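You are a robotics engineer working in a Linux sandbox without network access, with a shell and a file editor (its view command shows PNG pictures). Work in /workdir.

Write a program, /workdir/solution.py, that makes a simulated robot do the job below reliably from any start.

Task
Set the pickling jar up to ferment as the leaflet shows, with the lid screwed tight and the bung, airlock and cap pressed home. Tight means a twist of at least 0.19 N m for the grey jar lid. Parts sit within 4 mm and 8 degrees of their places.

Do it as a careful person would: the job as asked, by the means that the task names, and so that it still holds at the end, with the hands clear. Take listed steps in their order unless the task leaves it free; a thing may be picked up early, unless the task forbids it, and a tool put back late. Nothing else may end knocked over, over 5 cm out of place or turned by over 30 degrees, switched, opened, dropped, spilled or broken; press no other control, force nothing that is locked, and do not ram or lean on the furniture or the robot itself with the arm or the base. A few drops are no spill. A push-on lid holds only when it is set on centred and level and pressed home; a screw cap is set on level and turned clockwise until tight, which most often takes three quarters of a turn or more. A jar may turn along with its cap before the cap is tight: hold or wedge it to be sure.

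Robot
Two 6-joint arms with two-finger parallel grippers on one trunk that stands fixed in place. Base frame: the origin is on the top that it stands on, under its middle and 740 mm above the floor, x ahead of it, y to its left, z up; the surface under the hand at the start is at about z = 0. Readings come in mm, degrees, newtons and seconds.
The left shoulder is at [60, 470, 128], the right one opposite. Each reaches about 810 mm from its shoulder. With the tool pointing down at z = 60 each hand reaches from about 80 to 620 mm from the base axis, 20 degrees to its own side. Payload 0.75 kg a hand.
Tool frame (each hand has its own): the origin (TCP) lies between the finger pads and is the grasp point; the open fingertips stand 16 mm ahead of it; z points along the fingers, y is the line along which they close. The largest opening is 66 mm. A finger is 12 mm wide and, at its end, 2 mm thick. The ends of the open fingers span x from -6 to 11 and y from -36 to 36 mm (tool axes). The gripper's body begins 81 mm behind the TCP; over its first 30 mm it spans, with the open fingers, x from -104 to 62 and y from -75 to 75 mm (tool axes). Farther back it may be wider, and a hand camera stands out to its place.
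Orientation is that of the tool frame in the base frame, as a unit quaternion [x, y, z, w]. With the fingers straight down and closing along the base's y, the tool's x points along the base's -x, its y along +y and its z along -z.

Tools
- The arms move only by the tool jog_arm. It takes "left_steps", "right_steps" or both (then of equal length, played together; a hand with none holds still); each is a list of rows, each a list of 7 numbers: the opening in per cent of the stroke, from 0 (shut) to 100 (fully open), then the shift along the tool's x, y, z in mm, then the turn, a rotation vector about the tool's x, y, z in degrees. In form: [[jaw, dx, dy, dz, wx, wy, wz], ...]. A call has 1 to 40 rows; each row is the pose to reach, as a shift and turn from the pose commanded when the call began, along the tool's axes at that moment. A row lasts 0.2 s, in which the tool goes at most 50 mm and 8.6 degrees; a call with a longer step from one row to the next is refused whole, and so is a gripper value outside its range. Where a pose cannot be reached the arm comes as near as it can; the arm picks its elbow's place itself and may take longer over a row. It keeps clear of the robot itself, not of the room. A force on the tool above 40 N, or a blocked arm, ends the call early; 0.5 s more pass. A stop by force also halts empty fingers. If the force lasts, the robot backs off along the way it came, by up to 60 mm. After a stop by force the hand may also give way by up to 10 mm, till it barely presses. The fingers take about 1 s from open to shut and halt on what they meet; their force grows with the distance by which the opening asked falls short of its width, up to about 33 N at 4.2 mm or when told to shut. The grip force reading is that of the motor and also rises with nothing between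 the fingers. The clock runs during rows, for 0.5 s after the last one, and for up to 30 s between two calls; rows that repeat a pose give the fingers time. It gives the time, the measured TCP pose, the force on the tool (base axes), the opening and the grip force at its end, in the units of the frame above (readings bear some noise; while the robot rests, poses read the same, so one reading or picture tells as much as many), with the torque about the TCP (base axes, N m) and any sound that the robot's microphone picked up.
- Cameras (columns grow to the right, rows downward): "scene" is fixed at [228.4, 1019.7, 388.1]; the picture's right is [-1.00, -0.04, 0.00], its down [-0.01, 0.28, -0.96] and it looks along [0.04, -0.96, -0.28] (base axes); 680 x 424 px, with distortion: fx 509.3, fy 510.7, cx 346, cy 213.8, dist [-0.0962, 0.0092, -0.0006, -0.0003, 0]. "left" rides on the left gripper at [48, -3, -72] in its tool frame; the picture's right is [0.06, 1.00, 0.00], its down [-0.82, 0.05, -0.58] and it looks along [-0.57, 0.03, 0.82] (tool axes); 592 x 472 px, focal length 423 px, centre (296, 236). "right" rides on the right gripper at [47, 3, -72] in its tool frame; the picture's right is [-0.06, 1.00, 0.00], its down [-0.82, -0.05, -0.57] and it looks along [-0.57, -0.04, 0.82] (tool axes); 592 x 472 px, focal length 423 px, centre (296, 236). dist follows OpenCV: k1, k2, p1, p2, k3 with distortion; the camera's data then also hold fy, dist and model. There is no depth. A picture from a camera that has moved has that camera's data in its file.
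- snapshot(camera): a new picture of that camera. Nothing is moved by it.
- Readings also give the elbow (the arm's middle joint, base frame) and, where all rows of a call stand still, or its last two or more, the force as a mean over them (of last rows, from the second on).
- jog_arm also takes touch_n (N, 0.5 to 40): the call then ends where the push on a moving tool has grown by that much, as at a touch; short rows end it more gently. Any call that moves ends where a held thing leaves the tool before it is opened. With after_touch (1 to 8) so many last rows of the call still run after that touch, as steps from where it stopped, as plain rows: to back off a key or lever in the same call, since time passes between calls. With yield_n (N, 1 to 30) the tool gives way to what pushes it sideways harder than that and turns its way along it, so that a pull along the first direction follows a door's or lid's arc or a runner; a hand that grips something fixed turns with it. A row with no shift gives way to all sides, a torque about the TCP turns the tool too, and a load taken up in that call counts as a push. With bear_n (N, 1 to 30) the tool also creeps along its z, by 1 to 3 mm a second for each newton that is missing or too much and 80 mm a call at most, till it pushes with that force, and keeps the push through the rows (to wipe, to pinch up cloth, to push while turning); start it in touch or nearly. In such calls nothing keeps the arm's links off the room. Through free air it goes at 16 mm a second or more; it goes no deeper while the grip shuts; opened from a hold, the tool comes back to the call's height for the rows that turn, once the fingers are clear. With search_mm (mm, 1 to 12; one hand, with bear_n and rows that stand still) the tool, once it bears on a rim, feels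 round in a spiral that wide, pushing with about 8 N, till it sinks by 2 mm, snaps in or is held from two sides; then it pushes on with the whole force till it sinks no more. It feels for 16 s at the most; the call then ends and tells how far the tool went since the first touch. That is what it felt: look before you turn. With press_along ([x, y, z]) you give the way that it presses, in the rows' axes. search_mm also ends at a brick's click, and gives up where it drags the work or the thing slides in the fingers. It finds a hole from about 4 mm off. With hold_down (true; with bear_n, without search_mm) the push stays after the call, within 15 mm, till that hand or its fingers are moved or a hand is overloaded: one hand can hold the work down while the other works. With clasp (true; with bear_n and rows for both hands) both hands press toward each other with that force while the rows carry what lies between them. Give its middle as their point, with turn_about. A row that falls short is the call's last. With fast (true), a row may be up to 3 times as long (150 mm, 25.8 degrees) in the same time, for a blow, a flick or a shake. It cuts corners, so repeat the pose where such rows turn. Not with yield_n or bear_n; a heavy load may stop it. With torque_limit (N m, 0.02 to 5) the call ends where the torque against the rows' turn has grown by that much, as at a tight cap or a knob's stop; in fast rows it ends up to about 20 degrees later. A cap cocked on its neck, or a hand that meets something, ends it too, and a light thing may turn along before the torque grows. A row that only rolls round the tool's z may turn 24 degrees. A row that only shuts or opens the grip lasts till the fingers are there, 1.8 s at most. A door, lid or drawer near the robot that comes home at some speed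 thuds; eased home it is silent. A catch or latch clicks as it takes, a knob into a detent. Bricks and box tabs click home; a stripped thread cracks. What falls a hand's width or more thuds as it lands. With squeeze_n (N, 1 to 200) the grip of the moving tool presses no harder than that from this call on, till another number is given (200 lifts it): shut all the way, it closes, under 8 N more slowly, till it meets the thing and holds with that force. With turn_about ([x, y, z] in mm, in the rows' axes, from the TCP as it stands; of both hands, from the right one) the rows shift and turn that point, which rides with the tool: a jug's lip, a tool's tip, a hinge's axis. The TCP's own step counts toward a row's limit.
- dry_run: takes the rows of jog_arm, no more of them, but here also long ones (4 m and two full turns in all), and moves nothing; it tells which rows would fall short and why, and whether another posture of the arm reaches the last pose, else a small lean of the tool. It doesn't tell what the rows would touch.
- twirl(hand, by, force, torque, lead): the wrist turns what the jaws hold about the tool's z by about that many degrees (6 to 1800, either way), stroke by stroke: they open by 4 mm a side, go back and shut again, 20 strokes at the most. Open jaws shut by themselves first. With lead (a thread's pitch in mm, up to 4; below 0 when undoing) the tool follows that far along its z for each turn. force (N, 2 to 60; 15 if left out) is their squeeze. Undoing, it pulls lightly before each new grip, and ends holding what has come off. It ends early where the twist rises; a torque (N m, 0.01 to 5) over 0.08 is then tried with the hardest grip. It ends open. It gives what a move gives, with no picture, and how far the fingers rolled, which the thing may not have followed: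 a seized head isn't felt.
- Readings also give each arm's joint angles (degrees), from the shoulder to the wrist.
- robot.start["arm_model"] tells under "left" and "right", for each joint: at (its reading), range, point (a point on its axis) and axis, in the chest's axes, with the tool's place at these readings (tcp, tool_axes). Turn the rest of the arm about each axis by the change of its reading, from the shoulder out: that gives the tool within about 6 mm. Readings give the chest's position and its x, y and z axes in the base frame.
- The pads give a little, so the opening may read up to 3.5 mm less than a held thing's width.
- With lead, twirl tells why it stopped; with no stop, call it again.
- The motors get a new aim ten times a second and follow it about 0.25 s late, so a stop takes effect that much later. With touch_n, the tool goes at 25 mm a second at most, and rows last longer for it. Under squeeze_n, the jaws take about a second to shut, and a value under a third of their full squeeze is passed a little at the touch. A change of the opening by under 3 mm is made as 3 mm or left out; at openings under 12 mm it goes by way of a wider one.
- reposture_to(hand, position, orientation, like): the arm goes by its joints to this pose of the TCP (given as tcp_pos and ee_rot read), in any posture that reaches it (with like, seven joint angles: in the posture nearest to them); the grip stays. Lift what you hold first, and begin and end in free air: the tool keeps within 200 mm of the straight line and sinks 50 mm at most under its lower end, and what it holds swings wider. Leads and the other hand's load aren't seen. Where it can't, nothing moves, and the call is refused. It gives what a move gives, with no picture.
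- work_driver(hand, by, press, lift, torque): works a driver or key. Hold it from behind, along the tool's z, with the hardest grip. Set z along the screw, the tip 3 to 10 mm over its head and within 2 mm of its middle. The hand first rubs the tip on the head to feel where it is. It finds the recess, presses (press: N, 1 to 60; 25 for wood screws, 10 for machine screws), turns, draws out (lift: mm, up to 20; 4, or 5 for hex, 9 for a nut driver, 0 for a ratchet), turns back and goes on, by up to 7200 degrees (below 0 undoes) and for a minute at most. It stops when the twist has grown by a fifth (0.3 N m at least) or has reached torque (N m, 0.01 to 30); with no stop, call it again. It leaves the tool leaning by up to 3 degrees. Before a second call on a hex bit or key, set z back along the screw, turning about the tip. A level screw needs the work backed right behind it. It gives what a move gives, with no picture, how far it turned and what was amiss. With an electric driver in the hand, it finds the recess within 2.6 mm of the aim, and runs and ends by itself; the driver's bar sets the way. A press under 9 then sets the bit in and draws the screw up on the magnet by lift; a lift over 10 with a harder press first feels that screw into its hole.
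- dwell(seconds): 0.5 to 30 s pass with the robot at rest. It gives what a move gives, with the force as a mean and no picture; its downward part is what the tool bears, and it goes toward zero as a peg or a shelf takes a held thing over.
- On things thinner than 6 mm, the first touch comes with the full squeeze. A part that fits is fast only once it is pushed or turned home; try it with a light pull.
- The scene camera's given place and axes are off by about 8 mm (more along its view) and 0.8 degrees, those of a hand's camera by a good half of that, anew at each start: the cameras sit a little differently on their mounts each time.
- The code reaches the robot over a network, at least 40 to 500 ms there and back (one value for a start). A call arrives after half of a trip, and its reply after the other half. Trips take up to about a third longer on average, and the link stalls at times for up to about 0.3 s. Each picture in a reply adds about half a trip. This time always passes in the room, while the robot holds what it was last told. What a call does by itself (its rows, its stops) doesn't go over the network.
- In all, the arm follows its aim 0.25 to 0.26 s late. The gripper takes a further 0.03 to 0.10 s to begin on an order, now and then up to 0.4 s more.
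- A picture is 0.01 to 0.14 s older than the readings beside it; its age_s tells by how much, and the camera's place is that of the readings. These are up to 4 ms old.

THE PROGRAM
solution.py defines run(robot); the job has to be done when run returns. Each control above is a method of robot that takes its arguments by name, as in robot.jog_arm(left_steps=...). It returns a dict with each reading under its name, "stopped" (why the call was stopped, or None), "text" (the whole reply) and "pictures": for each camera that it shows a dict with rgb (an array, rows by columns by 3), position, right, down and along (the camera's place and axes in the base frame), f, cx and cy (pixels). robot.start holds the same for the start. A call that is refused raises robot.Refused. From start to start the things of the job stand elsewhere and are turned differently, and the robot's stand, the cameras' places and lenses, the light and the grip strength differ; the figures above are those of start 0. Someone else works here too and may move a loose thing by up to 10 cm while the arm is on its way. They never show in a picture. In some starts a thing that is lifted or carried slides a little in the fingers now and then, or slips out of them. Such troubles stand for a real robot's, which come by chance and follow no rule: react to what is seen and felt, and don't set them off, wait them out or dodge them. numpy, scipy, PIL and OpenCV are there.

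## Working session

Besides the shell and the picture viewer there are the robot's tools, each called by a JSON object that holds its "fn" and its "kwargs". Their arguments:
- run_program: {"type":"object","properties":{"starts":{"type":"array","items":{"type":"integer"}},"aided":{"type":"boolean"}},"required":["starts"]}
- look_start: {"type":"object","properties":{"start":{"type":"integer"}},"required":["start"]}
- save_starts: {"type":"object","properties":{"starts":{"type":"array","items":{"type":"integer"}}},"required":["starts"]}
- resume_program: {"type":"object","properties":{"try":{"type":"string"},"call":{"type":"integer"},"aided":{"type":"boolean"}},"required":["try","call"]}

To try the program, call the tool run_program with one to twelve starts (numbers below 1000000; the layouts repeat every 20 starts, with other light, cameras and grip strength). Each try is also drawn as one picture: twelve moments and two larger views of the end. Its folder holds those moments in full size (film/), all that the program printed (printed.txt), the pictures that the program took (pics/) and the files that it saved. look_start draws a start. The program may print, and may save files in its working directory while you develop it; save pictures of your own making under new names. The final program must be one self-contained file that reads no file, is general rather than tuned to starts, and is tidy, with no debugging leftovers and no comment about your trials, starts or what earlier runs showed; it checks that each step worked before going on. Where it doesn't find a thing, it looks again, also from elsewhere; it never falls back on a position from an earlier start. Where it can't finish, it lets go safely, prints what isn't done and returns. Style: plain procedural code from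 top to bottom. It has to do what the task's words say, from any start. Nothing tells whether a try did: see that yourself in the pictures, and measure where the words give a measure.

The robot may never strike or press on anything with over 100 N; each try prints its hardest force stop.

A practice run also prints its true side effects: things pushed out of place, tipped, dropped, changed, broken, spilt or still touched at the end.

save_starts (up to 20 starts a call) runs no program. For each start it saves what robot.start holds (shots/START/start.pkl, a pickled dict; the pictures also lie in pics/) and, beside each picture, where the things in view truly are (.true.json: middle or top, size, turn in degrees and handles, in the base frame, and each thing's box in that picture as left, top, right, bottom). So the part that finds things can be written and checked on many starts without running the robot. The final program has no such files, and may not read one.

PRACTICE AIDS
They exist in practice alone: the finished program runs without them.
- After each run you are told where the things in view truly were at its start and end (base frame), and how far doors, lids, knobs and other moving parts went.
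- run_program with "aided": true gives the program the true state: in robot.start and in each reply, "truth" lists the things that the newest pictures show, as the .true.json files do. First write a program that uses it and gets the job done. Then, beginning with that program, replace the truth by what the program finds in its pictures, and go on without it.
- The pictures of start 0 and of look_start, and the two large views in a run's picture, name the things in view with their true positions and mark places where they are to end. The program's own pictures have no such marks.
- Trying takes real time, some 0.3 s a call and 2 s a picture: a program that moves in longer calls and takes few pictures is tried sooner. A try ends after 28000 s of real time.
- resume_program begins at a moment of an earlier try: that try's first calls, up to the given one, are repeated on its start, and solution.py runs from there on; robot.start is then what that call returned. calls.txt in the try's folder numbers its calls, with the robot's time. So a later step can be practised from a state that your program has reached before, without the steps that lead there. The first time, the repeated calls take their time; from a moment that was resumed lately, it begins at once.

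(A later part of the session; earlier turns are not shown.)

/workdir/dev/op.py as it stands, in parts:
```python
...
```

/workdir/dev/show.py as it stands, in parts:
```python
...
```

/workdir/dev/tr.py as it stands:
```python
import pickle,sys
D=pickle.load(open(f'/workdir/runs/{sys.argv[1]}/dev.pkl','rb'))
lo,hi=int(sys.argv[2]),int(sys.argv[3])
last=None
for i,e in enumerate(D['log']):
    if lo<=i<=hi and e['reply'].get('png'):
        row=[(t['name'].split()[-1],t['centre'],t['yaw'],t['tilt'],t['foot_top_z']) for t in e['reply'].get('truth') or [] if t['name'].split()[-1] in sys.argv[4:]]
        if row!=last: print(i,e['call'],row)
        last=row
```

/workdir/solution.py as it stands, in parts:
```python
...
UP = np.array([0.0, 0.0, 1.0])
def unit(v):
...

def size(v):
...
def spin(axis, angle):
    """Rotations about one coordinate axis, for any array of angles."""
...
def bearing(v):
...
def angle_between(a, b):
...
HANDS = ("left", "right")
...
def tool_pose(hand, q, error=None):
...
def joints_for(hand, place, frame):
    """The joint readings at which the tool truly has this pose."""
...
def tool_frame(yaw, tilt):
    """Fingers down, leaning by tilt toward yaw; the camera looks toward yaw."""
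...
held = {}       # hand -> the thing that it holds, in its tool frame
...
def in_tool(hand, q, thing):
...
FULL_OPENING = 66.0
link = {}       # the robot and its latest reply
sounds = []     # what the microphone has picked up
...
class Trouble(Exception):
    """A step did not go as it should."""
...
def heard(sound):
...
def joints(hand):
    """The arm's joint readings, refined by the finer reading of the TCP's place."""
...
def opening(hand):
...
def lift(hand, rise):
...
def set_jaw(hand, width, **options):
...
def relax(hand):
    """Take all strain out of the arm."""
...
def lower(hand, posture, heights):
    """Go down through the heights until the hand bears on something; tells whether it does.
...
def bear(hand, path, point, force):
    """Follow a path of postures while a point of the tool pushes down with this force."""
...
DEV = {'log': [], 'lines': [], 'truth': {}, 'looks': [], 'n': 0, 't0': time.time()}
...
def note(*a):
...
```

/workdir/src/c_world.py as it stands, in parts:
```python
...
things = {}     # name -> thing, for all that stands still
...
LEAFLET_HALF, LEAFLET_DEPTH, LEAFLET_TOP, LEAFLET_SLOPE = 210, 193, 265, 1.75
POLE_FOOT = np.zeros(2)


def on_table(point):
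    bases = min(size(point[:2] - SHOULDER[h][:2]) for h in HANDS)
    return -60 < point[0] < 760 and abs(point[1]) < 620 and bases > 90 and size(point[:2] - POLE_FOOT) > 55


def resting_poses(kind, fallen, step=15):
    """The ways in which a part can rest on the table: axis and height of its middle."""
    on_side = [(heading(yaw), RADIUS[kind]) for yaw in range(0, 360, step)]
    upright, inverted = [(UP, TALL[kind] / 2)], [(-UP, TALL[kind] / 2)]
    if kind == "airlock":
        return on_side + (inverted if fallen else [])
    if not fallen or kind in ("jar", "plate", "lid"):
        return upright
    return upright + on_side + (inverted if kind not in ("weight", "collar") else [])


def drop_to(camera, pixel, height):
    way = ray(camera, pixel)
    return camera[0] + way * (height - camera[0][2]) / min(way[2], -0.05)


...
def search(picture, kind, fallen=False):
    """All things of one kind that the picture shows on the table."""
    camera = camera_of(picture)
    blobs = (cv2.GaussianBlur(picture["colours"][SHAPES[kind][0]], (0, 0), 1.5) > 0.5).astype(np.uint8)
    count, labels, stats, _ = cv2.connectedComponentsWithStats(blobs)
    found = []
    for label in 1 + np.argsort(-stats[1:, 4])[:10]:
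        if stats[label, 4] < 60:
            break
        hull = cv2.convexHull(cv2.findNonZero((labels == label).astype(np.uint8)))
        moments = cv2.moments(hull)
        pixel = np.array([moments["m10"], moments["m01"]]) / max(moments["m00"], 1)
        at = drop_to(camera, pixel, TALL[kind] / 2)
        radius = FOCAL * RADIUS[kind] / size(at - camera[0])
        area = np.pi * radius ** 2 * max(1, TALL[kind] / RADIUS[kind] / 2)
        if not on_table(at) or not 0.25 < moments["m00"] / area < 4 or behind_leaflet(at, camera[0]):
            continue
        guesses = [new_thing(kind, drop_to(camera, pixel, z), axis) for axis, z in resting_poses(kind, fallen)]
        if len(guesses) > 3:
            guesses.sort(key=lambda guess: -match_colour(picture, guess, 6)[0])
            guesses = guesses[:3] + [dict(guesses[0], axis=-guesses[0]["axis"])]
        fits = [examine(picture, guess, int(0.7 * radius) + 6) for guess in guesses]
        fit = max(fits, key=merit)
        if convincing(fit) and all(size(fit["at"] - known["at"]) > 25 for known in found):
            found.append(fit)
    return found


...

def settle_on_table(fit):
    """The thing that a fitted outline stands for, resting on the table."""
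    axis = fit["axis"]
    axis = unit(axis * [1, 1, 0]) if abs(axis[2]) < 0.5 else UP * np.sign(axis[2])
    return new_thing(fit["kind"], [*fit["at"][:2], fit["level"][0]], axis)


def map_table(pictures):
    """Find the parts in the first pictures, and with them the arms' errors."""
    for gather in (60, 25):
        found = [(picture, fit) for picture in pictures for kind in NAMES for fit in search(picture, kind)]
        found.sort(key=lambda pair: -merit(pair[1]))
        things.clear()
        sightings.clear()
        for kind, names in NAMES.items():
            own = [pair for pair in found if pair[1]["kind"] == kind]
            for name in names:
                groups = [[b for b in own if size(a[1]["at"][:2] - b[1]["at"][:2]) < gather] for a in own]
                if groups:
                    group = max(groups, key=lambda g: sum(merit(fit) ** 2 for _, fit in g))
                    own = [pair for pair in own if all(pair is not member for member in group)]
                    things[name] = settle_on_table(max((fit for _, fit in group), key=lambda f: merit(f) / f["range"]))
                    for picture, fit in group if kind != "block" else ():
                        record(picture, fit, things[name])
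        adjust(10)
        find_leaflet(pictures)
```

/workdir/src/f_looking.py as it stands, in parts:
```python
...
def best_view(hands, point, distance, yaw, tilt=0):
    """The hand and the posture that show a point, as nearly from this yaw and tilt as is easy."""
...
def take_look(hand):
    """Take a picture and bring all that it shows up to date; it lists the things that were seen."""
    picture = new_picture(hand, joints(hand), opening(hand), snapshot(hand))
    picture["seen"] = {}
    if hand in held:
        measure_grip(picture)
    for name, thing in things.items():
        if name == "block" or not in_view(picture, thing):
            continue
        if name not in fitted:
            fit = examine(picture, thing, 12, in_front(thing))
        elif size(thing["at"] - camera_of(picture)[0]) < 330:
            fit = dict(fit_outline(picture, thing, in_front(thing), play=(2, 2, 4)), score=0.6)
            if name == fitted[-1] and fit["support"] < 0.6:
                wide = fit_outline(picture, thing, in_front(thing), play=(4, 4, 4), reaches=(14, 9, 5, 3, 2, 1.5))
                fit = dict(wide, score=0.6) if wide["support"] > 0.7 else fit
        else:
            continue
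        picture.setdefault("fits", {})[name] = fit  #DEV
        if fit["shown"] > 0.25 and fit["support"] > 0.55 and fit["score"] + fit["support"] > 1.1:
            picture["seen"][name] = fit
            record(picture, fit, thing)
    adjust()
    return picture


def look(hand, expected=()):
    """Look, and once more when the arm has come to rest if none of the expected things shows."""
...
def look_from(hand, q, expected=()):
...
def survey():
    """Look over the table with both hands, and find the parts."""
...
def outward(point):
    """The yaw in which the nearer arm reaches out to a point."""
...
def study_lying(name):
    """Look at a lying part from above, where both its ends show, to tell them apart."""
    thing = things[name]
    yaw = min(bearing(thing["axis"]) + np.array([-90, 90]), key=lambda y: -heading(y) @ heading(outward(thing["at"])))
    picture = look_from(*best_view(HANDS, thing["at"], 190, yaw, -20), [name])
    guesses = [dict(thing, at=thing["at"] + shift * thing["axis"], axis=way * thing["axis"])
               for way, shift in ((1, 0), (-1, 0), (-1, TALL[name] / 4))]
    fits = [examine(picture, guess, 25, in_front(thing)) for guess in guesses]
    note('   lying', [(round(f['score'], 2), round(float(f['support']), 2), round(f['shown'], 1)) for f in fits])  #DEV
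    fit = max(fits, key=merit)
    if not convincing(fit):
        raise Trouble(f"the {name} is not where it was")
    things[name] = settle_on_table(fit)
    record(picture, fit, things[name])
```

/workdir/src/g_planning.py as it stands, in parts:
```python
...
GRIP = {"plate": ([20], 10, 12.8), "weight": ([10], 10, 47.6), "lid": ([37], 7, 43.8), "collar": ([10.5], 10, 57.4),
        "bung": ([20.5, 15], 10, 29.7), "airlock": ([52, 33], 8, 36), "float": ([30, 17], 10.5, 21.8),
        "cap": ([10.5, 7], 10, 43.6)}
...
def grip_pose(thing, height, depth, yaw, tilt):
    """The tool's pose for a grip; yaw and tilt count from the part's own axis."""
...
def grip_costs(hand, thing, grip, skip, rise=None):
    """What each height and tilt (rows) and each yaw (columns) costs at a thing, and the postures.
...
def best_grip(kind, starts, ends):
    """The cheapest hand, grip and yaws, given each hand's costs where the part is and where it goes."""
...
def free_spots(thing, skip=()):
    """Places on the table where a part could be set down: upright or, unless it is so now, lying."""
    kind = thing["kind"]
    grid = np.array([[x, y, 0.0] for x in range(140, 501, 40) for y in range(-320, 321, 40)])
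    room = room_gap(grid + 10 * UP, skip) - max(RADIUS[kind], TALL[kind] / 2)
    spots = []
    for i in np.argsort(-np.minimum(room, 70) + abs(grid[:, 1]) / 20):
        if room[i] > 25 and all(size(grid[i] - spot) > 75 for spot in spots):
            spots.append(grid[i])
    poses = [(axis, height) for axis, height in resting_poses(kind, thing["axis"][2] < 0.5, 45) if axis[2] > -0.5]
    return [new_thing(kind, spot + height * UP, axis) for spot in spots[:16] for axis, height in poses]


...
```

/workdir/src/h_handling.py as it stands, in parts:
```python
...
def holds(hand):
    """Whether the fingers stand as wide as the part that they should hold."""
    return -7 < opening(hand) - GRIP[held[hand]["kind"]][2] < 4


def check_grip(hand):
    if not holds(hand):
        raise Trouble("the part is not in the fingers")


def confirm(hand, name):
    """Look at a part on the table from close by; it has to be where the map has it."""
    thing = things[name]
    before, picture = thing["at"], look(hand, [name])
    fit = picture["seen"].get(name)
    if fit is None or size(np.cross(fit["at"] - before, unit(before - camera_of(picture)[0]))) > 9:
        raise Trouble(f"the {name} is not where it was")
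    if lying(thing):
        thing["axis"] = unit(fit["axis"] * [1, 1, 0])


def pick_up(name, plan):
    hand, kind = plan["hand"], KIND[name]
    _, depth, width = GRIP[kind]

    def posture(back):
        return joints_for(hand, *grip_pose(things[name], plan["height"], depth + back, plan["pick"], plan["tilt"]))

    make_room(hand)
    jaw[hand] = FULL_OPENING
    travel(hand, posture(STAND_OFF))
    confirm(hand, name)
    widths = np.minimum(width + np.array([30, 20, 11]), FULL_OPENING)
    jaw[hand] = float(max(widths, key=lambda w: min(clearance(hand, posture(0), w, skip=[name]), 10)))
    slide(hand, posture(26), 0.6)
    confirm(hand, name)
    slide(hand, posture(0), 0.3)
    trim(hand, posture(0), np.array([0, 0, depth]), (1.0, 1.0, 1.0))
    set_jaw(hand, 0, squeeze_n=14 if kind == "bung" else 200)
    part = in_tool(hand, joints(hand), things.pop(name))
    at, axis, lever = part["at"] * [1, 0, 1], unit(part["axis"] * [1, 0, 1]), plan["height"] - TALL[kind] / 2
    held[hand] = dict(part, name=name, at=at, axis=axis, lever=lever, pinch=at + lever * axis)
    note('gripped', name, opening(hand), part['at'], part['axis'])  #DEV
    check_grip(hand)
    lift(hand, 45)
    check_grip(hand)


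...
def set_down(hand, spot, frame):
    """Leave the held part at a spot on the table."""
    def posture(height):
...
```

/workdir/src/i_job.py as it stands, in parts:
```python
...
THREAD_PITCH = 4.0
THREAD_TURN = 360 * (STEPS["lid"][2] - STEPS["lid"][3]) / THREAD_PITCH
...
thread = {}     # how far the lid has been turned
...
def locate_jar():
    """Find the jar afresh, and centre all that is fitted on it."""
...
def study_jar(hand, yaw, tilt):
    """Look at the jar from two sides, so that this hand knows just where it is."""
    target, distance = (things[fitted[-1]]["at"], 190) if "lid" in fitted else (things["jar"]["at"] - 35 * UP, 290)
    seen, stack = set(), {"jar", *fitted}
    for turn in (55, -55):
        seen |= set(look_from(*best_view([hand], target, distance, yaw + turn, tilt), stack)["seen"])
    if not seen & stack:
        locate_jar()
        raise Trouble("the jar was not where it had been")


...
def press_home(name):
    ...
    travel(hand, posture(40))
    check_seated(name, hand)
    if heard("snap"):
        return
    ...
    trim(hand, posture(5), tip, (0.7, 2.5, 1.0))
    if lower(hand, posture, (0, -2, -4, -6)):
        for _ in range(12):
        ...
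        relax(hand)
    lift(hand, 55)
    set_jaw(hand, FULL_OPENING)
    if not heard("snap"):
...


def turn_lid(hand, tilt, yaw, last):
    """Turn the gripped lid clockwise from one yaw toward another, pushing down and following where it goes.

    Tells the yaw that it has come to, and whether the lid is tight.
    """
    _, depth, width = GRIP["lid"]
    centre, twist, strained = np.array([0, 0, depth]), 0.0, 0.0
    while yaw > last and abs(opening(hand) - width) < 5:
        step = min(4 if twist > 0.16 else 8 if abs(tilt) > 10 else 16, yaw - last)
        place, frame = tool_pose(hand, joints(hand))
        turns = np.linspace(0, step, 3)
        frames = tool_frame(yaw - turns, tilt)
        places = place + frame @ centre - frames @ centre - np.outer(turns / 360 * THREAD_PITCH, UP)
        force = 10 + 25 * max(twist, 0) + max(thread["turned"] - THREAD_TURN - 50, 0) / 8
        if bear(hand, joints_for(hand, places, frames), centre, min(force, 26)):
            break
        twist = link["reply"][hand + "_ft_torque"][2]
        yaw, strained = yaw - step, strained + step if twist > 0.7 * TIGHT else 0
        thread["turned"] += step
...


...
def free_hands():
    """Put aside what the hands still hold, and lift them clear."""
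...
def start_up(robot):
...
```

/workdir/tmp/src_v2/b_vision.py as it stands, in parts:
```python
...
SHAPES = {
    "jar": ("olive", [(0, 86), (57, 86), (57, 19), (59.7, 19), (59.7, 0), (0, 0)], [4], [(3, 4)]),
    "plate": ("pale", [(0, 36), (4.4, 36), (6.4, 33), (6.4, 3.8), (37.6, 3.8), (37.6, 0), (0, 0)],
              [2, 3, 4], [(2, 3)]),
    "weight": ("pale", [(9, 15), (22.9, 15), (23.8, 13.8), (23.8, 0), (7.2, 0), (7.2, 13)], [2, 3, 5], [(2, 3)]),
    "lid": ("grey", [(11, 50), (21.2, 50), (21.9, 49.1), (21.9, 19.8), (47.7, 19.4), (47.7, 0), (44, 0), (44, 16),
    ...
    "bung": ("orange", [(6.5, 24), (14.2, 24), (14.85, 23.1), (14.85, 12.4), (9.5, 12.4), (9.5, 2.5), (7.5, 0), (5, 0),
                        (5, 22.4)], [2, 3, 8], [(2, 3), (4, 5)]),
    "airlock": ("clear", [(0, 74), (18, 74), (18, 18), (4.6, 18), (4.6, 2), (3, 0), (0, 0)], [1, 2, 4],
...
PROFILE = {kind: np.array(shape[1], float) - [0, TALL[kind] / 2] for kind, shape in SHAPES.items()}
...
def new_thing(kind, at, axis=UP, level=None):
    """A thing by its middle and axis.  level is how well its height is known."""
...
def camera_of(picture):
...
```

```bash
cd /workdir && python3 dev/tr.py 015_start61 300 450 airlock bung jar | cut -c1-260; python3 dev/op.py 015_start61 left 330 346 | cut -c1-200;  python3 dev/op.py 015_start61 right 433 446 | cut -c1-200; python3 dev/show.py 015_start61 329 367 432
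```

```text
301 snapshot [('jar', [252.0, 3.0, 63.0], 176.0, 0, [0.0, 126.0]), ('bung', [252.0, 3.0, 161.0], -62.0, 0, [149.0, 173.0]), ('airlock', [212.0, -155.0, 18.0], -104.0, 90, [0.0, 36.0])]
318 snapshot [('jar', [252.0, 3.0, 63.0], 176.0, 0, [0.0, 126.0]), ('bung', [252.0, 3.0, 161.0], -62.0, 0, [149.0, 173.0]), ('airlock', [250.0, 2.0, 235.0], 165.0, 1, [198.0, 272.0])]
320 snapshot [('jar', [252.0, 3.0, 63.0], 176.0, 0, [0.0, 126.0]), ('bung', [252.0, 3.0, 161.0], -62.0, 0, [149.0, 173.0]), ('airlock', [251.0, 3.0, 215.0], 165.0, 1, [177.0, 252.0])]
329 snapshot [('jar', [252.0, 3.0, 63.0], 176.0, 0, [0.0, 126.0]), ('bung', [252.0, 3.0, 161.0], -62.0, 0, [149.0, 173.0]), ('airlock', [251.0, 3.0, 193.0], 165.0, 0, [156.0, 230.0])]
348 snapshot [('jar', [252.0, 3.0, 63.0], 176.0, 0, [0.0, 126.0]), ('bung', [252.0, 3.0, 161.0], -62.0, 0, [149.0, 173.0]), ('airlock', [252.0, 3.0, 193.0], 163.0, 0, [156.0, 230.0])]
382 snapshot [('jar', [252.0, 3.0, 63.0], 176.0, 0, [0.0, 126.0]), ('bung', [252.0, 3.0, 161.0], -62.0, 0, [149.0, 173.0]), ('airlock', [251.0, 3.0, 193.0], 162.0, 0, [156.0, 230.0])]
413 snapshot [('jar', [252.0, 3.0, 63.0], 176.0, 0, [0.0, 126.0]), ('bung', [252.0, 3.0, 161.0], -62.0, 0, [149.0, 173.0]), ('airlock', [252.0, 4.0, 193.0], 160.0, 0, [156.0, 230.0])]
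447 snapshot [('jar', [252.0, 3.0, 63.0], 176.0, 0, [0.0, 126.0]), ('bung', [252.0, 3.0, 161.0], -62.0, 0, [149.0, 173.0]), ('airlock', [252.0, 3.0, 192.0], 159.0, 0, [155.0, 229.0])]
330 jog_arm 647.1 n 2 jaw 0.0 {'squeeze_n': 200} open 0.0 grip 26.4 tcp [259.8, 5.2, 274.4] F [-4.9, 12.1, -5.9]  
331 jog_arm 649.1 n 6 jaw 0.0 {} open 0.0 grip 25.5 tcp [255.9, 7.0, 242.5] F [4.5, -11.8, 5.5]  
332 jog_arm 650.2 n 1 jaw 0.0 {} open 0.0 grip 25.4 tcp [256.3, 7.2, 246.0] F [0.9, -1.3, -2.9]  
333 jog_arm 651.4 n 1 jaw 0.0 {} open 0.0 grip 26.0 tcp [256.0, 7.4, 246.7] F [5.0, -11.2, 5.1]  
334 jog_arm 652.5 n 1 jaw 0.0 {} open 0.0 grip 25.7 tcp [255.8, 7.6, 245.8] F [3.2, -6.8, 2.3]  
335 jog_arm 653.6 n 1 jaw 0.0 {} open 0.0 grip 25.6 tcp [255.9, 7.1, 246.0] F [5.0, -10.1, 4.9]  
336 jog_arm 655.1 n 3 jaw 0.0 {'touch_n': 16} open 0.0 grip 26.1 tcp [256.1, 6.5, 240.3] F [4.5, -10.7, 5.0]  
337 jog_arm 656.6 n 3 jaw 0.0 {'touch_n': 16} open 0.0 grip 25.5 tcp [256.1, 6.4, 238.8] F [5.2, -11.1, 4.7]  
338 jog_arm 658.1 n 3 jaw 0.0 {'touch_n': 16} open 0.0 grip 25.8 tcp [255.7, 7.5, 237.9] F [5.0, -11.5, 7.1]  
339 jog_arm 659.4 n 2 jaw 0.0 {} open 0.0 grip 25.5 tcp [254.9, 11.9, 237.6] F [-1.1, 1.0, 13.1]  
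340 jog_arm 660.7 n 2 jaw 0.0 {} open 0.0 grip 25.7 tcp [255.9, 12.0, 237.1] F [1.5, -6.7, 25.8]  
341 jog_arm 662.0 n 2 jaw 0.0 {} open 0.0 grip 25.6 tcp [255.9, 12.3, 237.1] F [1.4, -4.0, 34.6]  
342 jog_arm 663.2 n 2 jaw 0.0 {} open 0.1 grip 0.8 tcp [256.4, 12.4, 237.4] F [-0.8, -0.6, 4.6]  stopped in row 2 (left hand): the force on the tool passed its limit at 47 N (the readings are from aft
343 reposture_to 664.3 n None jaw None {'hand': 'left'} open 0.1 grip 0.1 tcp [256.1, 11.8, 238.0] F [1.5, -3.6, 3.3]  
344 jog_arm 665.6 n 2 jaw 0.0 {} open 0.1 grip 0.4 tcp [256.0, 11.7, 238.3] F [1.6, -3.1, 3.1]  
345 jog_arm 667.8 n 6 jaw 0.0 {} open 0.0 grip 0.1 tcp [254.5, 15.0, 289.9] F [-5.4, 10.6, -7.2]  
346 jog_arm 670.7 n 2 jaw 66.0 {} open 65.9 grip 0.1 tcp [254.1, 14.2, 290.2] F [3.8, -6.6, 5.8]  
433 jog_arm 885.6 n 2 jaw 0.0 {'squeeze_n': 200} open 0.0 grip 25.0 tcp [249.1, 1.7, 281.8] F [-0.3, 0.0, 0.7]  
434 jog_arm 887.7 n 6 jaw 0.0 {} open 0.0 grip 25.2 tcp [253.0, -2.2, 246.8] F [3.5, 11.4, 4.5]  
435 jog_arm 888.9 n 1 jaw 0.0 {} open 0.0 grip 24.8 tcp [250.4, 1.9, 244.8] F [-0.1, -2.5, 0.2]  
436 jog_arm 890.4 n 3 jaw 0.0 {'touch_n': 16} open 0.0 grip 25.2 tcp [249.8, 2.5, 240.2] F [0.4, 0.7, 6.0]  
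437 jog_arm 892.6 n 3 jaw 0.0 {'touch_n': 16} open 0.0 grip 25.0 tcp [249.1, 0.8, 240.5] F [3.0, 9.6, 4.1]  
438 jog_arm 894.7 n 3 jaw 0.0 {'touch_n': 16} open 0.0 grip 24.7 tcp [249.5, 1.4, 239.8] F [-3.6, -8.8, -0.7]  
439 jog_arm 896.2 n 3 jaw 0.0 {'touch_n': 16} open 0.0 grip 25.3 tcp [249.3, 0.6, 242.6] F [-2.0, -8.3, -5.2]  stopped in row 3 (right hand): the force on the tool changed by as much as was asked; the
440 reposture_to 897.3 n None jaw None {'hand': 'right'} open 0.0 grip 24.8 tcp [248.8, 0.7, 244.3] F [-0.7, -1.5, -0.6]  
441 jog_arm 898.6 n 2 jaw 0.0 {} open 0.0 grip 24.7 tcp [244.1, -0.3, 239.0] F [-2.1, -9.2, -4.6]  
442 jog_arm 899.8 n 2 jaw 0.0 {} open 0.0 grip 25.2 tcp [245.3, 2.4, 238.8] F [0.5, 7.8, 12.7]  
443 jog_arm 901.2 n 2 jaw 0.0 {} open 0.0 grip 25.1 tcp [244.1, 0.8, 237.7] F [4.0, 2.2, 23.8] snap 
444 jog_arm 902.5 n 2 jaw 0.0 {} open 0.0 grip 24.7 tcp [245.3, 0.3, 240.3] F [-1.2, -4.4, -3.6]  
445 jog_arm 904.8 n 7 jaw 0.0 {} open 0.0 grip 24.6 tcp [244.8, -1.9, 295.1] F [-3.2, -11.3, -7.4]  
446 jog_arm 907.7 n 2 jaw 66.0 {} open 65.9 grip 0.2 tcp [245.2, -2.1, 295.1] F [-0.1, 2.2, 1.3]  
329 {'jar': (0.0, 0.0, 0.0), 'float': (0.87, np.float64(1.0), 0.81), 'cap': (0.98, np.float64(0.73), 0.97), 'plate': (0.6, 0.0, 0.0), 'first weight': (0.6, 0.0, 0.0), 'second weight': (0.6, 0.0, 0.0), 'lid': (0.6, np.float64(0.2), 0.87), 'collar': (0.6, np.float64(0.16), 0.82), 'bung': (0.6, 0.0, 0.0), 'airlock': (0.6, np.float64(0.91), 0.98)}
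367 {'lid': (0.6, np.float64(0.08), 0.95), 'collar': (0.6, 0.0, 0.0), 'bung': (0.6, 0.0, 0.0), 'airlock': (0.6, np.float64(0.72), 0.98)}
432 {'cap': (0.98, np.float64(1.0), 0.96), 'lid': (0.6, np.float64(0.07), 1.0), 'collar': (0.6, 0.0, 0.0), 'bung': (0.6, 0.0, 0.0), 'airlock': (0.6, np.float64(0.71), 0.94)}
```

```bash
cd /workdir && for f in runs/01[35]*/notes.txt; do echo $f; grep -E "press|bear" $f | cut -c1-70 | sed 's/^\[[0-9 ]*\] *//; s/None//; s/bear//' | tr '\n' ' '; echo; done
```

```text
runs/013_start40/notes.txt

runs/013_start42/notes.txt
press left -75.0 10.0  0.45 [8.5, -16.0, 32.3]  snap press left -90.0 15.0  -0.48 [0.7, -6.4, 27.9]  snap 
runs/013_start46/notes.txt

runs/013_start47/notes.txt
press right 150.0 0.0  -1.52 [0.4, 1.1, 18.3]    -1.82 [3.8, 7.1, 33.7]  snap press right 75.0 5.0  13.99 [-1.4, -3.0, 12.3]    9.58 [0.1, -0.9, 6.7] stopped in row 2 (right hand) press right 30.0 5.0 
runs/013_start54/notes.txt
press left -75.0 0.0  -0.66 [3.9, -7.9, 35.8]  snap press left -90.0 0.0  -1.87 [2.0, -5.1, 25.8]  snap press left -75.0 5.0  -0.62 [3.3, -8.5, 25.2]  snap 
runs/015_start60/notes.txt
press right 135.0 0.0  -0.22 [2.9, 7.5, 27.5]  snap press right 105.0 0.0  -1.69 [1.7, 5.4, 25.0]    -2.38 [2.6, 6.9, 29.2]  snap press right 75.0 0.0  -0.61 [1.9, 5.5, 19.2]    -0.93 [2.2, 7.8, 28.4]  snap 
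runs/015_start61/notes.txt
press right 75.0 5.0  0.48 [-2.1, -3.8, 4.1]    -0.99 [-0.2, -2.4, 8.0]    -1.09 [1.9, 3.8, 13.5]    -1.49 [2.3, 7.1, 20.0]    -1.69 [0.5, 2.5, 20.0]  snap press left -75.0 10.0  -1.98 [-1.1, 1.0, 13.1]    -2.39 [1.5, -6.7, 25.8]    -2.9 [1.4, -4.0, 34.6]    -2.9 [1.5, -3.6, 3.3] stopped in row 2 (left hand): press right 75.0 15.0 press left -30.0 15.0 press right 30.0 15.0  3.66 [-2.1, -9.2, -4.6]    -1.74 [0.5, 7.8, 12.7]    -1.93 [4.0, 2.2, 23.8]  snap press right 60.0 15.0  0.23 [0.3, -0.8, 13.4]  snap 
runs/015_start62/notes.txt

runs/015_start63/notes.txt

runs/015_start65/notes.txt
press right 75.0 0.0  -1.29 [3.1, 10.2, 27.8]  snap press right 165.0 0.0  -1.9 [2.6, 7.4, 27.5]  snap press right 75.0 0.0  -1.02 [2.4, 8.0, 22.8]    -1.16 [3.4, 10.6, 37.9]  snap 
runs/015_start66/notes.txt

runs/015_start67/notes.txt
press right 150.0 0.0  -0.32 [-0.7, -1.9, 9.8]    -0.5 [2.3, 5.3, 16.7]    -0.5 [4.7, 7.8, 23.2]    -0.7 [2.6, 6.0, 29.4]  snap press right 75.0 5.0  -1.71 [3.4, 8.6, 24.3]    -2.42 [-1.6, -4.2, -3.6] stopped in row 2 (right ha press right 75.0 5.0  -0.4 [-3.4, -6.6, -2.2]    -1.08 [-2.6, -6.8, -2.6]    -1.08 [-2.1, -6.1, -1.7]    -1.08 [-1.5, -3.5, 1.5]    -1.08 [1.2, 3.0, 10.8]    -1.28 [2.3, 8.1, 21.2]  snap 
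runs/015_start68/notes.txt

runs/015_start70/notes.txt

runs/015_start74/notes.txt
press left -45.0 0.0  -0.42 [7.0, -8.7, 25.2]  snap press left -90.0 0.0  -1.59 [0.3, 0.1, 20.0]    -1.87 [5.3, -6.0, 29.1]  snap press left -90.0 0.0  -0.59 [-0.5, -0.9, 11.3]    -0.82 [4.7, -3.8, 18.5]    -0.93 [4.0, -4.0, 20.7]  snap 
```

```bash
cd /workdir && for s in 68 70; do echo == $s; awk '/placed collar/{f=1} f' runs/015_start$s/notes.txt | cut -c1-230 | head -34; python3 dev/tr.py 015_start$s 170 400 bung; done; python3 dev/tr.py 015_start63 170 400 bung; tail -12 runs/015_start63/notes.txt | cut -c1-200
```

```text
== 68
[187 286] placed collar mine [ -0.5   0.8 138.1] true [([0.0, -1.0, 138.0], 0, -50.0)] jar [329.0, 169.0, 63.0] 155.0
[187 286] plan bung right 20.5 0.0 135.0 165.0 3.54 (array([180.,   0.,  12.]), array([0., 0., 1.]))
[190 295]    look r bung:0.79/1.0[-1.8  1.2 -4.5]
[192 297]    look r bung:0.91/1.0[0.6 0.1 1.1]
[194 302] gripped bung 23.5 [ 0.2 -1.5 15. ] [ 0.  0. -1.]
[196 307] TROUBLE the part is not in the fingers
[199 312]    look r jar:1.00/1.0[-0.9  1.   5.2]
[199 312] found bung [194.   -5.8  14.8] [ 1.   0.1 -0. ]
[201 315]    look r jar:1.00/0.6[-0.2 -1.5  3. ] bung:0.42/1.0[-1.1 -2.5  0.8]
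[203 317]    look r jar:1.00/0.6[-0.7 -1.3  3.7]
[203 317]    lying [(0.62, 0.41, np.float64(1.0)), (0.51, 0.5, np.float64(1.0)), (0.52, 0.47, np.float64(1.0))]
[203 317] TROUBLE the bung is not where it was
[205 320]    look r jar:1.00/1.0[-1.7 -0.5  5.8]
[205 320] found bung [194.7  -5.8  14.8] [ 1.   0.1 -0. ]
[207 323]    look r jar:0.96/0.6[-0.3 -0.7  2.3] bung:0.42/1.0[-2.9 -2.3  3.4]
[209 324]    look r jar:1.00/0.6[-0.4 -1.6  2.4] bung:0.50/1.0[ 3.1 -1.9  1.5]
[209 324]    lying [(0.63, 0.47, np.float64(1.0)), (0.5, 0.44, np.float64(1.0)), (0.5, 0.45, np.float64(1.0))]
[209 324] TROUBLE the bung is not where it was
[211 327]    look r jar:0.98/1.0[0.5 0.2 2. ]
[211 327] found bung [193.6  -6.6  14.8] [ 1.   0.1 -0. ]
[213 330]    look r 
[215 332]    look r 
[215 332]    lying [(0.57, 0.43, np.float64(1.0)), (0.5, 0.39, np.float64(1.0)), (0.5, 0.36, np.float64(1.0))]
[215 332] TROUBLE the bung is not where it was
[217 335]    look r jar:1.00/1.0[-1.  -0.8  3.1]
[217 335] found bung [193.3  -6.8  14.8] [ 1.   0.1 -0. ]
[219 338]    look r jar:1.00/0.3[-1.5 -3.1  4.1]
[221 340]    look r jar:1.00/0.3[-1.8 -4.2  5.2]
[221 340]    lying [(0.58, 0.52, np.float64(1.0)), (0.52, 0.4, np.float64(1.0)), (0.52, 0.35, np.float64(1.0))]
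[221 340] TROUBLE the bung is not where it was
[223 343]    look r jar:1.00/1.0[-1.4 -1.4  4.1]
[223 343] found bung [193.5  -6.4  14.8] [ 1.   0.1 -0. ]
[225 346]    look r jar:1.00/0.3[-0.6 -1.6  2. ] bung:0.42/1.0[ 2.  -0.6  1.4]
[227 347]    look r jar:1.00/0.3[-0.7 -0.9  0.8]
175 snapshot [('bung', [454.0, -122.0, 12.0], -109.0, 0, [0.0, 24.0])]
199 snapshot [('bung', [200.0, -6.0, 12.0], -97.0, 63, [-10.0, 35.0])]
== 70
[223 437] placed collar mine [ -1.6  -1.1 138. ] true [([-1.0, 0.0, 138.0], 0, -85.0)] jar [102.0, -220.0, 63.0] -12.0
[223 437] plan bung right 20.5 0.0 -15.0 30.0 0.02 None
[225 441]    look r bung:0.98/1.0[-0.5 -0.   0.8]
[227 443]    look r bung:0.99/1.0[-0.2 -0.3  1. ]
[229 449] gripped bung 23.8 [-2.  -0.8 16.4] [ 0. -0. -1.]
[230 451] TROUBLE the part is not in the fingers
[233 456]    look r lid:0.61/0.1[ 0.9 -3.8  7.1]
[233 456] found bung [ 274.4 -298.    12. ] [-0. -0. -1.]
[233 456] plan bung right 15.0 -130.0 -150.0 -180.0 17.37 (array([340. , 160. ,  14.8]), array([0.7, 0.7, 0. ]))
[235 470]    look r jar:0.48/1.0[-7.2  3.  -0.2] bung:1.00/1.0[ 0.4 -0.7 -0.1]
[237 473]    look r lid:0.85/0.9[ 1.  -0.3 -0.3] collar:1.00/0.1[-6.   3.7  3.5] bung:0.98/1.0[ 1.6 -1.1  0.7]
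[243 486] gripped bung 28.3 [-2.  -2.9 10.9] [ 0.8 -0.   0.6]
[244 488] TROUBLE the part is not in the fingers
[247 495]    look r jar:1.00/0.5[-1.1 -4.3 15.7] lid:0.73/0.3[-0.2 -0.8  2.2] collar:0.90/0.3[ 0.8  1.7 -2.6]
[249 501]    look r jar:0.95/1.0[-4.7  1.5 -3.8]
[249 501] found bung [ 297.5 -308.2   14.8] [-0.9  0.3 -0. ]
[251 505]    look r bung:0.44/1.0[ 1.5  0.4 -3. ]
[253 507]    look r 
[253 507]    lying [(0.67, 0.44, np.float64(1.0)), (0.54, 0.61, np.float64(1.0)), (0.54, 0.6, np.float64(1.0))]
[253 507] TROUBLE the bung is not where it was
[255 511]    look r jar:1.00/0.5[ 0.3 -4.8 11.2] lid:0.71/0.2[ 0.7 -4.7  6.2]
[257 516]    look r jar:0.95/1.0[-6.3  6.1 -7.9]
[257 516] found bung [ 298.2 -306.3   14.8] [-1.   0.3  0. ]
[259 521]    look r 
[259 521]    lying [(0.68, 0.41, np.float64(1.0)), (0.54, 0.61, np.float64(1.0)), (0.55, 0.65, np.float64(1.0))]
[259 521] plan bung right 20.5 50.0 15.0 -30.0 8.44 None
[261 536]    look r lid:0.83/0.8[-0.5  0.1  0.4] collar:0.99/0.7[-0.3  0.7  0.5]
[263 540]    look r lid:0.84/0.8[ 0.1  0.3 -0.6] collar:0.63/0.6[-1.1  3.5  2.7]
[265 547]    look r bung:0.60/1.0[ 1.1 -1.2  3.1]
[267 550]    look r bung:0.50/1.0[-1.4  0.1  2.4]
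[269 552]    look r bung:0.55/1.0[-1.6  0.3  1.9]
[269 552] TROUBLE the bung is not where it was
[273 560]    look r jar:1.00/0.5[ 0.6 -2.3 12.4] lid:0.71/0.3[ 1.  -2.   6.1]
[275 565]    look r jar:0.93/1.0[-5.1  3.1 -6.3]
179 snapshot [('bung', [323.0, -279.0, 12.0], 3.0, 0, [0.0, 24.0])]
233 snapshot [('bung', [276.0, -295.0, 12.0], -150.0, 180, [0.0, 24.0])]
247 snapshot [('bung', [299.0, -304.0, 12.0], -93.0, 63, [-10.0, 35.0])]
178 snapshot [('bung', [288.0, 72.0, 12.0], -175.0, 0, [0.0, 24.0])]
201 snapshot [('bung', [288.0, 73.0, 12.0], -173.0, 0, [0.0, 24.0])]
215 snapshot [('bung', [289.0, 74.0, 12.0], -172.0, 0, [0.0, 24.0])]
229 snapshot [('bung', [291.0, 74.0, 12.0], -172.0, 0, [0.0, 24.0])]
239 snapshot [('bung', [290.0, 74.0, 12.0], -173.0, 0, [0.0, 24.0])]
255 snapshot [('bung', [289.0, 75.0, 12.0], -172.0, 0, [0.0, 24.0])]
266 snapshot [('bung', [301.0, 82.0, 12.0], 166.0, 63, [-10.0, 35.0])]
[284 464]    look l jar:1.00/1.0[0.9 1.2 4.8]
[284 464] found bung [293.9  85.5  14.9] [0.9 0.5 0. ]
[286 468]    look l 
[288 469]    look l 
[288 469]    lying [(0.71, 0.5, np.float64(1.0)), (0.54, 0.45, np.float64(1.0)), (0.54, 0.45, np.float64(1.0))]
[288 469] TROUBLE the bung is not where it was
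[290 472]    look l jar:1.00/1.0[1.3 1.9 3.5]
[290 472] found bung [292.6  86.2  14.8] [0.9 0.4 0. ]
[292 476]    look l 
[294 477]    look l 
[294 477]    lying [(0.71, 0.37, np.float64(1.0)), (0.52, 0.57, np.float64(1.0)), (0.52, 0.47, np.float64(1.0))]
[294 477] TROUBLE the bung is not where it was
```

```bash
cd /workdir && cat mk.sh; cp -r src tmp/src_v3; python3 dev/show.py 015_start68 199 201 209
```

```text
#!/bin/bash
# dev build: ./mk.sh ; final build: ./mk.sh final
cd /workdir
if [ "$1" = final ]; then cat src/[a-y]_*.py | grep -v '#DEV' > solution.py; else cat src/[a-z]_*.py > solution.py; fi
python3 -c "import ast;ast.parse(open('solution.py').read())" && wc -l solution.py
199 {'jar': (0.9, np.float64(1.0), 1.0), 'float': (0.77, np.float64(1.0), 0.94), 'cap': (1.0, np.float64(0.3), 0.88)}
201 {'jar': (0.97, np.float64(0.56), 1.0), 'float': (0.92, np.float64(0.79), 0.98), 'bung': (0.6, np.float64(1.0), 0.42)}
209 {'jar': (0.96, np.float64(0.56), 1.0), 'float': (0.93, np.float64(0.71), 0.98), 'bung': (0.61, np.float64(1.0), 0.5)}
```

View /workdir/tmp/show.png

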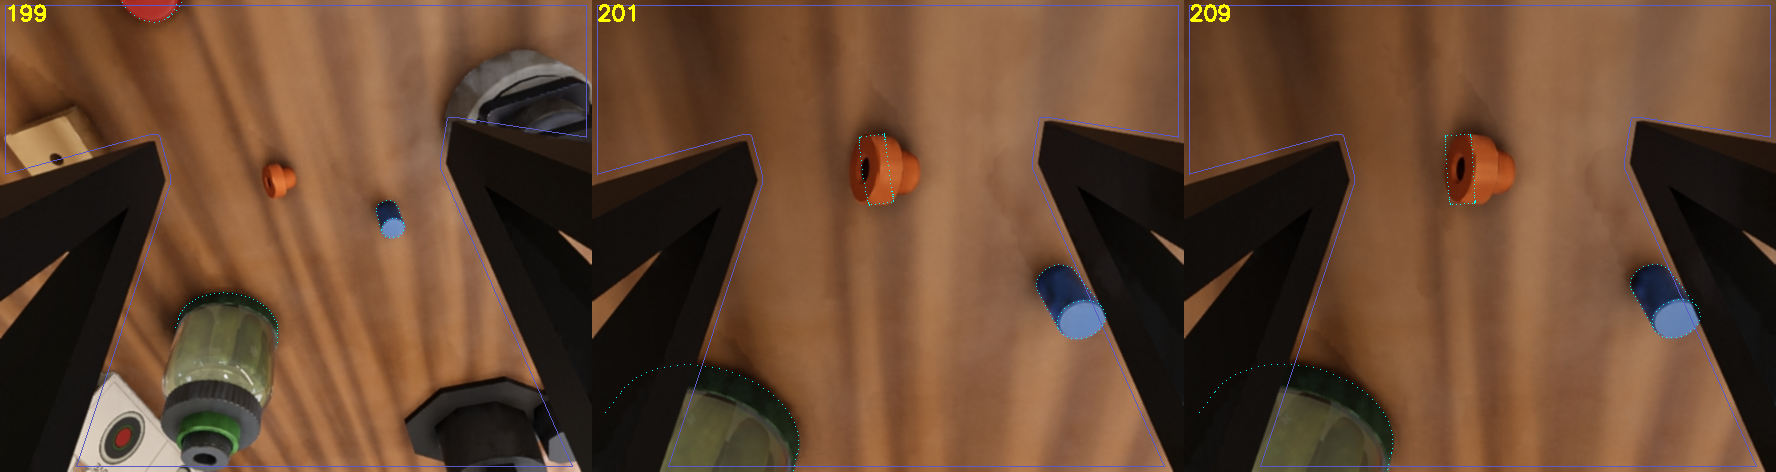

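```bash
cd /workdir && python3 - <<'E'
import re
def sub(f,a,b,n=1):
    s=open(f).read()
    assert s.count(a)>=1,(f,a)
    open(f,'w').write(s.replace(a,b) if n==0 else s.replace(a,b,n))
c='src/c_world.py'
s=open(c).read()
i,j=s.index('def resting_poses'),s.index('def drop_to')
s=s[:i]+'''def resting_pose(kind, tilt, yaw):
    """The axis of a part that rests on the table, and the height of its middle."""
    axis = spin(2, yaw) @ spin(1, tilt)[:, 2]
    return axis, np.max(PROFILE[kind] @ [size(axis[:2]), -axis[2]])


def resting_poses(kind, tilts, step=15):
    return [resting_pose(kind, tilt, yaw) for tilt in tilts for yaw in range(0, 360, step if tilt % 180 else 360)]


'''+s[j:]
s=s.replace('''POLE_FOOT = np.zeros(2)
''','''POLE_FOOT = np.zeros(2)

# The tilts at which each kind can come to rest; it is laid out at the first.
RESTING = {kind: (0,) for kind in SHAPES}
RESTING.update(weight=(0, 90), collar=(0, 90), bung=(0, 63, 90, 180), airlock=(90, 180), float=(0, 90, 180),
               cap=(0, 90, 180))
''')
s=s.replace('''for axis, z in resting_poses(kind, fallen)]''','''for axis, z in poses]''')
s=s.replace('''    found = []
    for label in''','''    found, poses = [], resting_poses(kind, RESTING[kind] if fallen else RESTING[kind][:1])
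    for label in''')
i,j=s.index('def settle_on_table'),s.index('def map_table')
s=s[:i]+'''def settle_on_table(fit):
    """The thing that a fitted outline stands for, resting on the table."""
    kind = fit["kind"]
    tilt = min(RESTING[kind], key=lambda tilt: abs(tilt - angle_between(UP, fit["axis"])))
    axis, height = resting_pose(kind, tilt, bearing(fit["axis"]))
    return new_thing(kind, [*fit["at"][:2], height], axis)


'''+s[j:]
open(c,'w').write(s)
sub('src/b_vision.py','''(5, 22.4)], [2, 3, 8], [(2, 3), (4, 5)]),''','''(5, 22.4)], [2, 3, 6, 8], [(2, 3), (4, 5)]),''')
sub('src/g_planning.py','''    poses = [(axis, height) for axis, height in resting_poses(kind, thing["axis"][2] < 0.5, 45) if axis[2] > -0.5]
''','''    tilts = [tilt for tilt in RESTING[kind] if tilt == 0 or tilt == 90 and thing["axis"][2] < 0.5]
    poses = resting_poses(kind, tilts, 45)
''')
h='src/h_handling.py'
sub(h,'''    """Whether the fingers stand as wide as the part that they should hold."""
    return -7 < opening(hand) - GRIP[held[hand]["kind"]][2] < 4
''','''    """Whether something is between the fingers; the rubber bung gives by several mm."""
    return opening(hand) > 0.4 * GRIP[held[hand]["kind"]][2]
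''')
sub(h,'''        thing["axis"] = unit(fit["axis"] * [1, 1, 0])
''','''        thing["axis"] = settle_on_table(fit)["axis"]
''')
sub(h,'''    part = in_tool(hand, joints(hand), things.pop(name))
''','''    if not 0.65 * width < opening(hand) < width + 4:
        raise Trouble(f"the fingers have not closed on the {name} as they should")
    part = in_tool(hand, joints(hand), things.pop(name))
''')
sub(h,'''  #DEV
    check_grip(hand)
    lift(hand, 45)''','''  #DEV
    lift(hand, 45)''')
f='src/f_looking.py'
sub(f,'''        if fit["shown"] > 0.25 and fit["support"] > 0.55 and fit["score"] + fit["support"] > 1.1:
''','''        view = thing["at"] - camera_of(picture)[0]
        in_place = size(np.cross(fit["at"] - thing["at"], unit(view))) < 7 + 0.025 * size(view)
        if in_place and fit["shown"] > 0.25 and fit["support"] > 0.55 and fit["score"] + fit["support"] > 1.1:
''')
sub(h,'''    thing = things[name]
    before, picture = thing["at"], look(hand, [name])
    fit = picture["seen"].get(name)
    if fit is None or size(np.cross(fit["at"] - before, unit(before - camera_of(picture)[0]))) > 9:
''','''    thing, fit = things[name], look(hand, [name])["seen"].get(name)
    if fit is None:
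''')
j='src/i_job.py'
sub(j,'''    seen, stack = set(), {"jar", *fitted}
    for turn in (55, -55):
        seen |= set(look_from(*best_view([hand], target, distance, yaw + turn, tilt), stack)["seen"])
    if not seen & stack:
        locate_jar()
        raise Trouble("the jar was not where it had been")
''','''    stack = {"jar", *fitted}
    for turn in (55, -55):
        seen = look_from(*best_view([hand], target, distance, yaw + turn, tilt), stack)["seen"]
    if not stack & set(seen):
        locate_jar()
        raise Trouble("the jar was not where it had been")
''')
s=open(j).read()
a,b=s.index('    if lower(hand, posture, (0, -2, -4, -6)):'),s.index('    lift(hand, 55)\n    set_jaw(hand, FULL_OPENING)')
s=s[:a]+'''    lower(hand, posture, (0, -2, -4))
    for force in range(8, 66, 14 if setbacks else 8):
        sunk = tool_pose(hand, joints(hand))[0][2] - tool_pose(hand, posture(0))[0][2]
        stopped = bear(hand, np.array([posture(sunk + 5), posture(sunk), posture(sunk)]), tip, force)
        note('    bear', sunk, link['reply'][hand + '_contact_force'], tool_pose(hand, joints(hand))[0] - tool_pose(hand, posture(0))[0], stopped, sounds[-1])  #DEV
        if stopped or heard("snap") or sunk < -14:
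            break
    relax(hand)
'''+s[b:]
a,b=s.index('def turn_lid'),s.index('        if bear(hand, joints_for(hand, places, frames)')
s=s[:a]+'''def turn_lid(hand, tilt, yaw, last):
    """Turn the gripped lid clockwise from one yaw toward another; tells the yaw reached and whether it is tight.

    The hand pushes down harder as the twist grows, which keeps the jar from turning along.
    """
    _, depth, width = GRIP["lid"]
    centre, twist, strained = np.array([0, 0, depth]), 0.0, 0.0
    place, frame = tool_pose(hand, joints(hand))
    pivot, leaning = place + frame @ centre, abs(tilt) > 10
    while yaw > last and abs(opening(hand) - width) < 5:
        step = min(4 if twist > 0.16 else 8 if leaning else 16, yaw - last)
        place, frame = tool_pose(hand, joints(hand))
        pivot[2] = (place + frame @ centre)[2]
        turns = np.linspace(0, step, 3)
        frames = tool_frame(yaw - turns, tilt)
        places = pivot - frames @ centre - np.outer(turns / 360 * THREAD_PITCH, UP)
        force = (3 if leaning else 10) + 30 * max(twist, 0) + max(thread["turned"] - THREAD_TURN - 50, 0) / 8
'''+s[b:]
open(j,'w').write(s)
E
grep -n "study_lying" -r src | head; sed -n '/^def study_lying/,$p' src/f_looking.py >/dev/null
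cat > dev/exp_flip.py <<'E'


def turn_over(name, tilt):
    thing = things[name]; kind = thing['kind']
    starts = {hand: grip_costs(hand, thing, GRIP[kind], [name]) for hand in HANDS}
    plans = []
    for spot in free_spots(dict(thing, axis=UP), [name])[:6]:
        for axis, z in resting_poses(kind, [tilt], 45):
            s = new_thing(kind, [*spot['at'][:2], z], axis)
            plans.append(dict(best_grip(kind, starts, {hand: grip_costs(hand, s, GRIP[kind], [name]) for hand in HANDS}), spot=s))
    plan = min(plans, key=lambda p: p['cost'])
    note('plan', plan)
    pick_up(name, plan)
    set_down(plan['hand'], plan['spot'], grip_pose(plan['spot'], 0, 0, plan['put'], plan['tilt'])[1])


def views(name):
    t = things[name]
    note('VIEWS', name, t['at'], t['axis'])
    look_from(*best_view(HANDS, t['at'], 400, outward(t['at']), -10))
    for turn, tilt in ((90, -20), (0, 10), (40, 10), (180, 10), (220, 10)):
        look_from(*best_view(HANDS, t['at'], 170, bearing(t['axis']) + turn, tilt))


def experiment(robot):
    start_up(robot)
    survey()
    for name in ('float', 'cap', 'bung'):
        try:
            for tilt in (90, 180):
                turn_over(name, tilt)
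                views(name)
        except Trouble as trouble:
            note('TROUBLE', trouble)
            free_hands()


plain_run = experiment
E
cat src/[a-z]_*.py dev/exp_flip.py > solution.py
```

```text
src/f_looking.py:191:def study_lying(name):
src/i_job.py:224:        study_lying(name)
```

{"fn": "run_program", "kwargs": {"starts": [83,89,92], "aided": true}}

```text
start 83: the program ran to its end; ended at 403 s after 201 calls; force stops 0; side effects: none; picture: runs/016_start83/film.png
truly, at the start (base frame, mm): pickling jar middle [141.0, -3.0, 63.0], turned -82.0 degrees; white press plate middle [198.0, 187.0, 18.0], turned 3.0 degrees; stoneware weight middle [494.0, 6.0, 8.0], turned 90.0 degrees; stoneware weight middle [327.0, 246.0, 8.0], turned 70.0 degrees; green batch collar middle [220.0, 382.0, 8.0], turned -68.0 degrees; grey jar lid middle [326.0, -276.0, 25.0], turned -4.0 degrees; orange rubber bung middle [288.0, 72.0, 12.0], turned -175.0 degrees; clear airlock middle [200.0, -237.0, 18.0], turned 31.0 degrees; red airlock cap middle [346.0, 3.0, 8.0], turned -51.0 degrees; leaflet middle [574.0, 315.0, 133.0], turned -91.0 degrees
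truly, at the end (base frame, mm): pickling jar middle [141.0, -3.0, 63.0], turned -82.0 degrees; white press plate middle [198.0, 187.0, 18.0], turned 3.0 degrees; stoneware weight middle [327.0, 246.0, 8.0], turned 70.0 degrees; green batch collar middle [220.0, 382.0, 8.0], turned -68.0 degrees; blue float middle [466.0, -282.0, 17.0], turned -112.0 degrees; grey jar lid middle [326.0, -276.0, 25.0], turned -4.0 degrees; orange rubber bung middle [264.0, 76.0, 12.0], turned -157.0 degrees; clear airlock middle [200.0, -237.0, 18.0], turned 31.0 degrees; red airlock cap middle [386.0, 157.0, 8.0], turned -3.0 degrees; leaflet middle [574.0, 315.0, 133.0], turned -91.0 degrees
1104s real, cpu 33

start 89: the program ran to its end; ended at 273 s after 140 calls; force stops 0; side effects: none; picture: runs/016_start89/film.png
truly, at the start (base frame, mm): pickling jar middle [300.0, 46.0, 63.0], turned -93.0 degrees; white press plate middle [298.0, 202.0, 18.0], turned 101.0 degrees; stoneware weight middle [399.0, 260.0, 8.0], turned -120.0 degrees; stoneware weight middle [436.0, 97.0, 8.0], turned -171.0 degrees; green batch collar middle [463.0, 391.0, 8.0], turned 22.0 degrees; blue float middle [569.0, 72.0, 17.0], turned -8.0 degrees; grey jar lid middle [178.0, -265.0, 25.0], turned 12.0 degrees; orange rubber bung middle [284.0, -103.0, 12.0], turned -11.0 degrees; clear airlock middle [503.0, -67.0, 18.0], turned 169.0 degrees; red airlock cap middle [349.0, -214.0, 8.0], turned 108.0 degrees; leaflet middle [640.0, 394.0, 133.0], turned -89.0 degrees
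truly, at the end (base frame, mm): pickling jar middle [207.0, 32.0, 63.0], turned -92.0 degrees; white press plate middle [298.0, 202.0, 18.0], turned 101.0 degrees; stoneware weight middle [399.0, 260.0, 8.0], turned -120.0 degrees; stoneware weight middle [436.0, 97.0, 8.0], turned -171.0 degrees; green batch collar middle [463.0, 391.0, 8.0], turned 22.0 degrees; blue float middle [136.0, 201.0, 11.0], turned 180.0 degrees; grey jar lid middle [178.0, -265.0, 25.0], turned 12.0 degrees; orange rubber bung middle [284.0, -103.0, 12.0], turned -11.0 degrees; clear airlock middle [503.0, -67.0, 18.0], turned 169.0 degrees; red airlock cap middle [421.0, -236.0, 8.0], turned 158.0 degrees
710s real, cpu 27

start 92: the program ran to its end; ended at 433 s after 207 calls; force stops 0; side effects: none; picture: runs/016_start92/film.png
truly, at the start (base frame, mm): pickling jar middle [277.0, -4.0, 63.0], turned -21.0 degrees; white press plate middle [403.0, 256.0, 18.0], turned -123.0 degrees; stoneware weight middle [238.0, 138.0, 8.0], turned -23.0 degrees; stoneware weight middle [346.0, 126.0, 8.0], turned 8.0 degrees; green batch collar middle [289.0, 245.0, 8.0], turned -24.0 degrees; blue float middle [449.0, -69.0, 17.0], turned -125.0 degrees; grey jar lid middle [183.0, -211.0, 25.0], turned 78.0 degrees; orange rubber bung middle [584.0, -296.0, 12.0], turned -74.0 degrees; clear airlock middle [473.0, 18.0, 18.0], turned 134.0 degrees; red airlock cap middle [528.0, -169.0, 8.0], turned -168.0 degrees; leaflet middle [598.0, 172.0, 133.0], turned -86.0 degrees
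truly, at the end (base frame, mm): pickling jar middle [277.0, -4.0, 63.0], turned -21.0 degrees; white press plate middle [403.0, 256.0, 18.0], turned -123.0 degrees; stoneware weight middle [238.0, 138.0, 8.0], turned -23.0 degrees; stoneware weight middle [346.0, 126.0, 8.0], turned 8.0 degrees; green batch collar middle [289.0, 245.0, 8.0], turned -24.0 degrees; blue float middle [338.0, -279.0, 17.0], turned 67.0 degrees; grey jar lid middle [183.0, -211.0, 25.0], turned 78.0 degrees; orange rubber bung middle [135.0, 200.0, 12.0], turned -144.0 degrees; clear airlock middle [473.0, 18.0, 18.0], turned 134.0 degrees; red airlock cap middle [460.0, -318.0, 8.0], turned 70.0 degrees; leaflet middle [598.0, 172.0, 133.0], turned -86.0 degrees
1159s real, cpu 32
```

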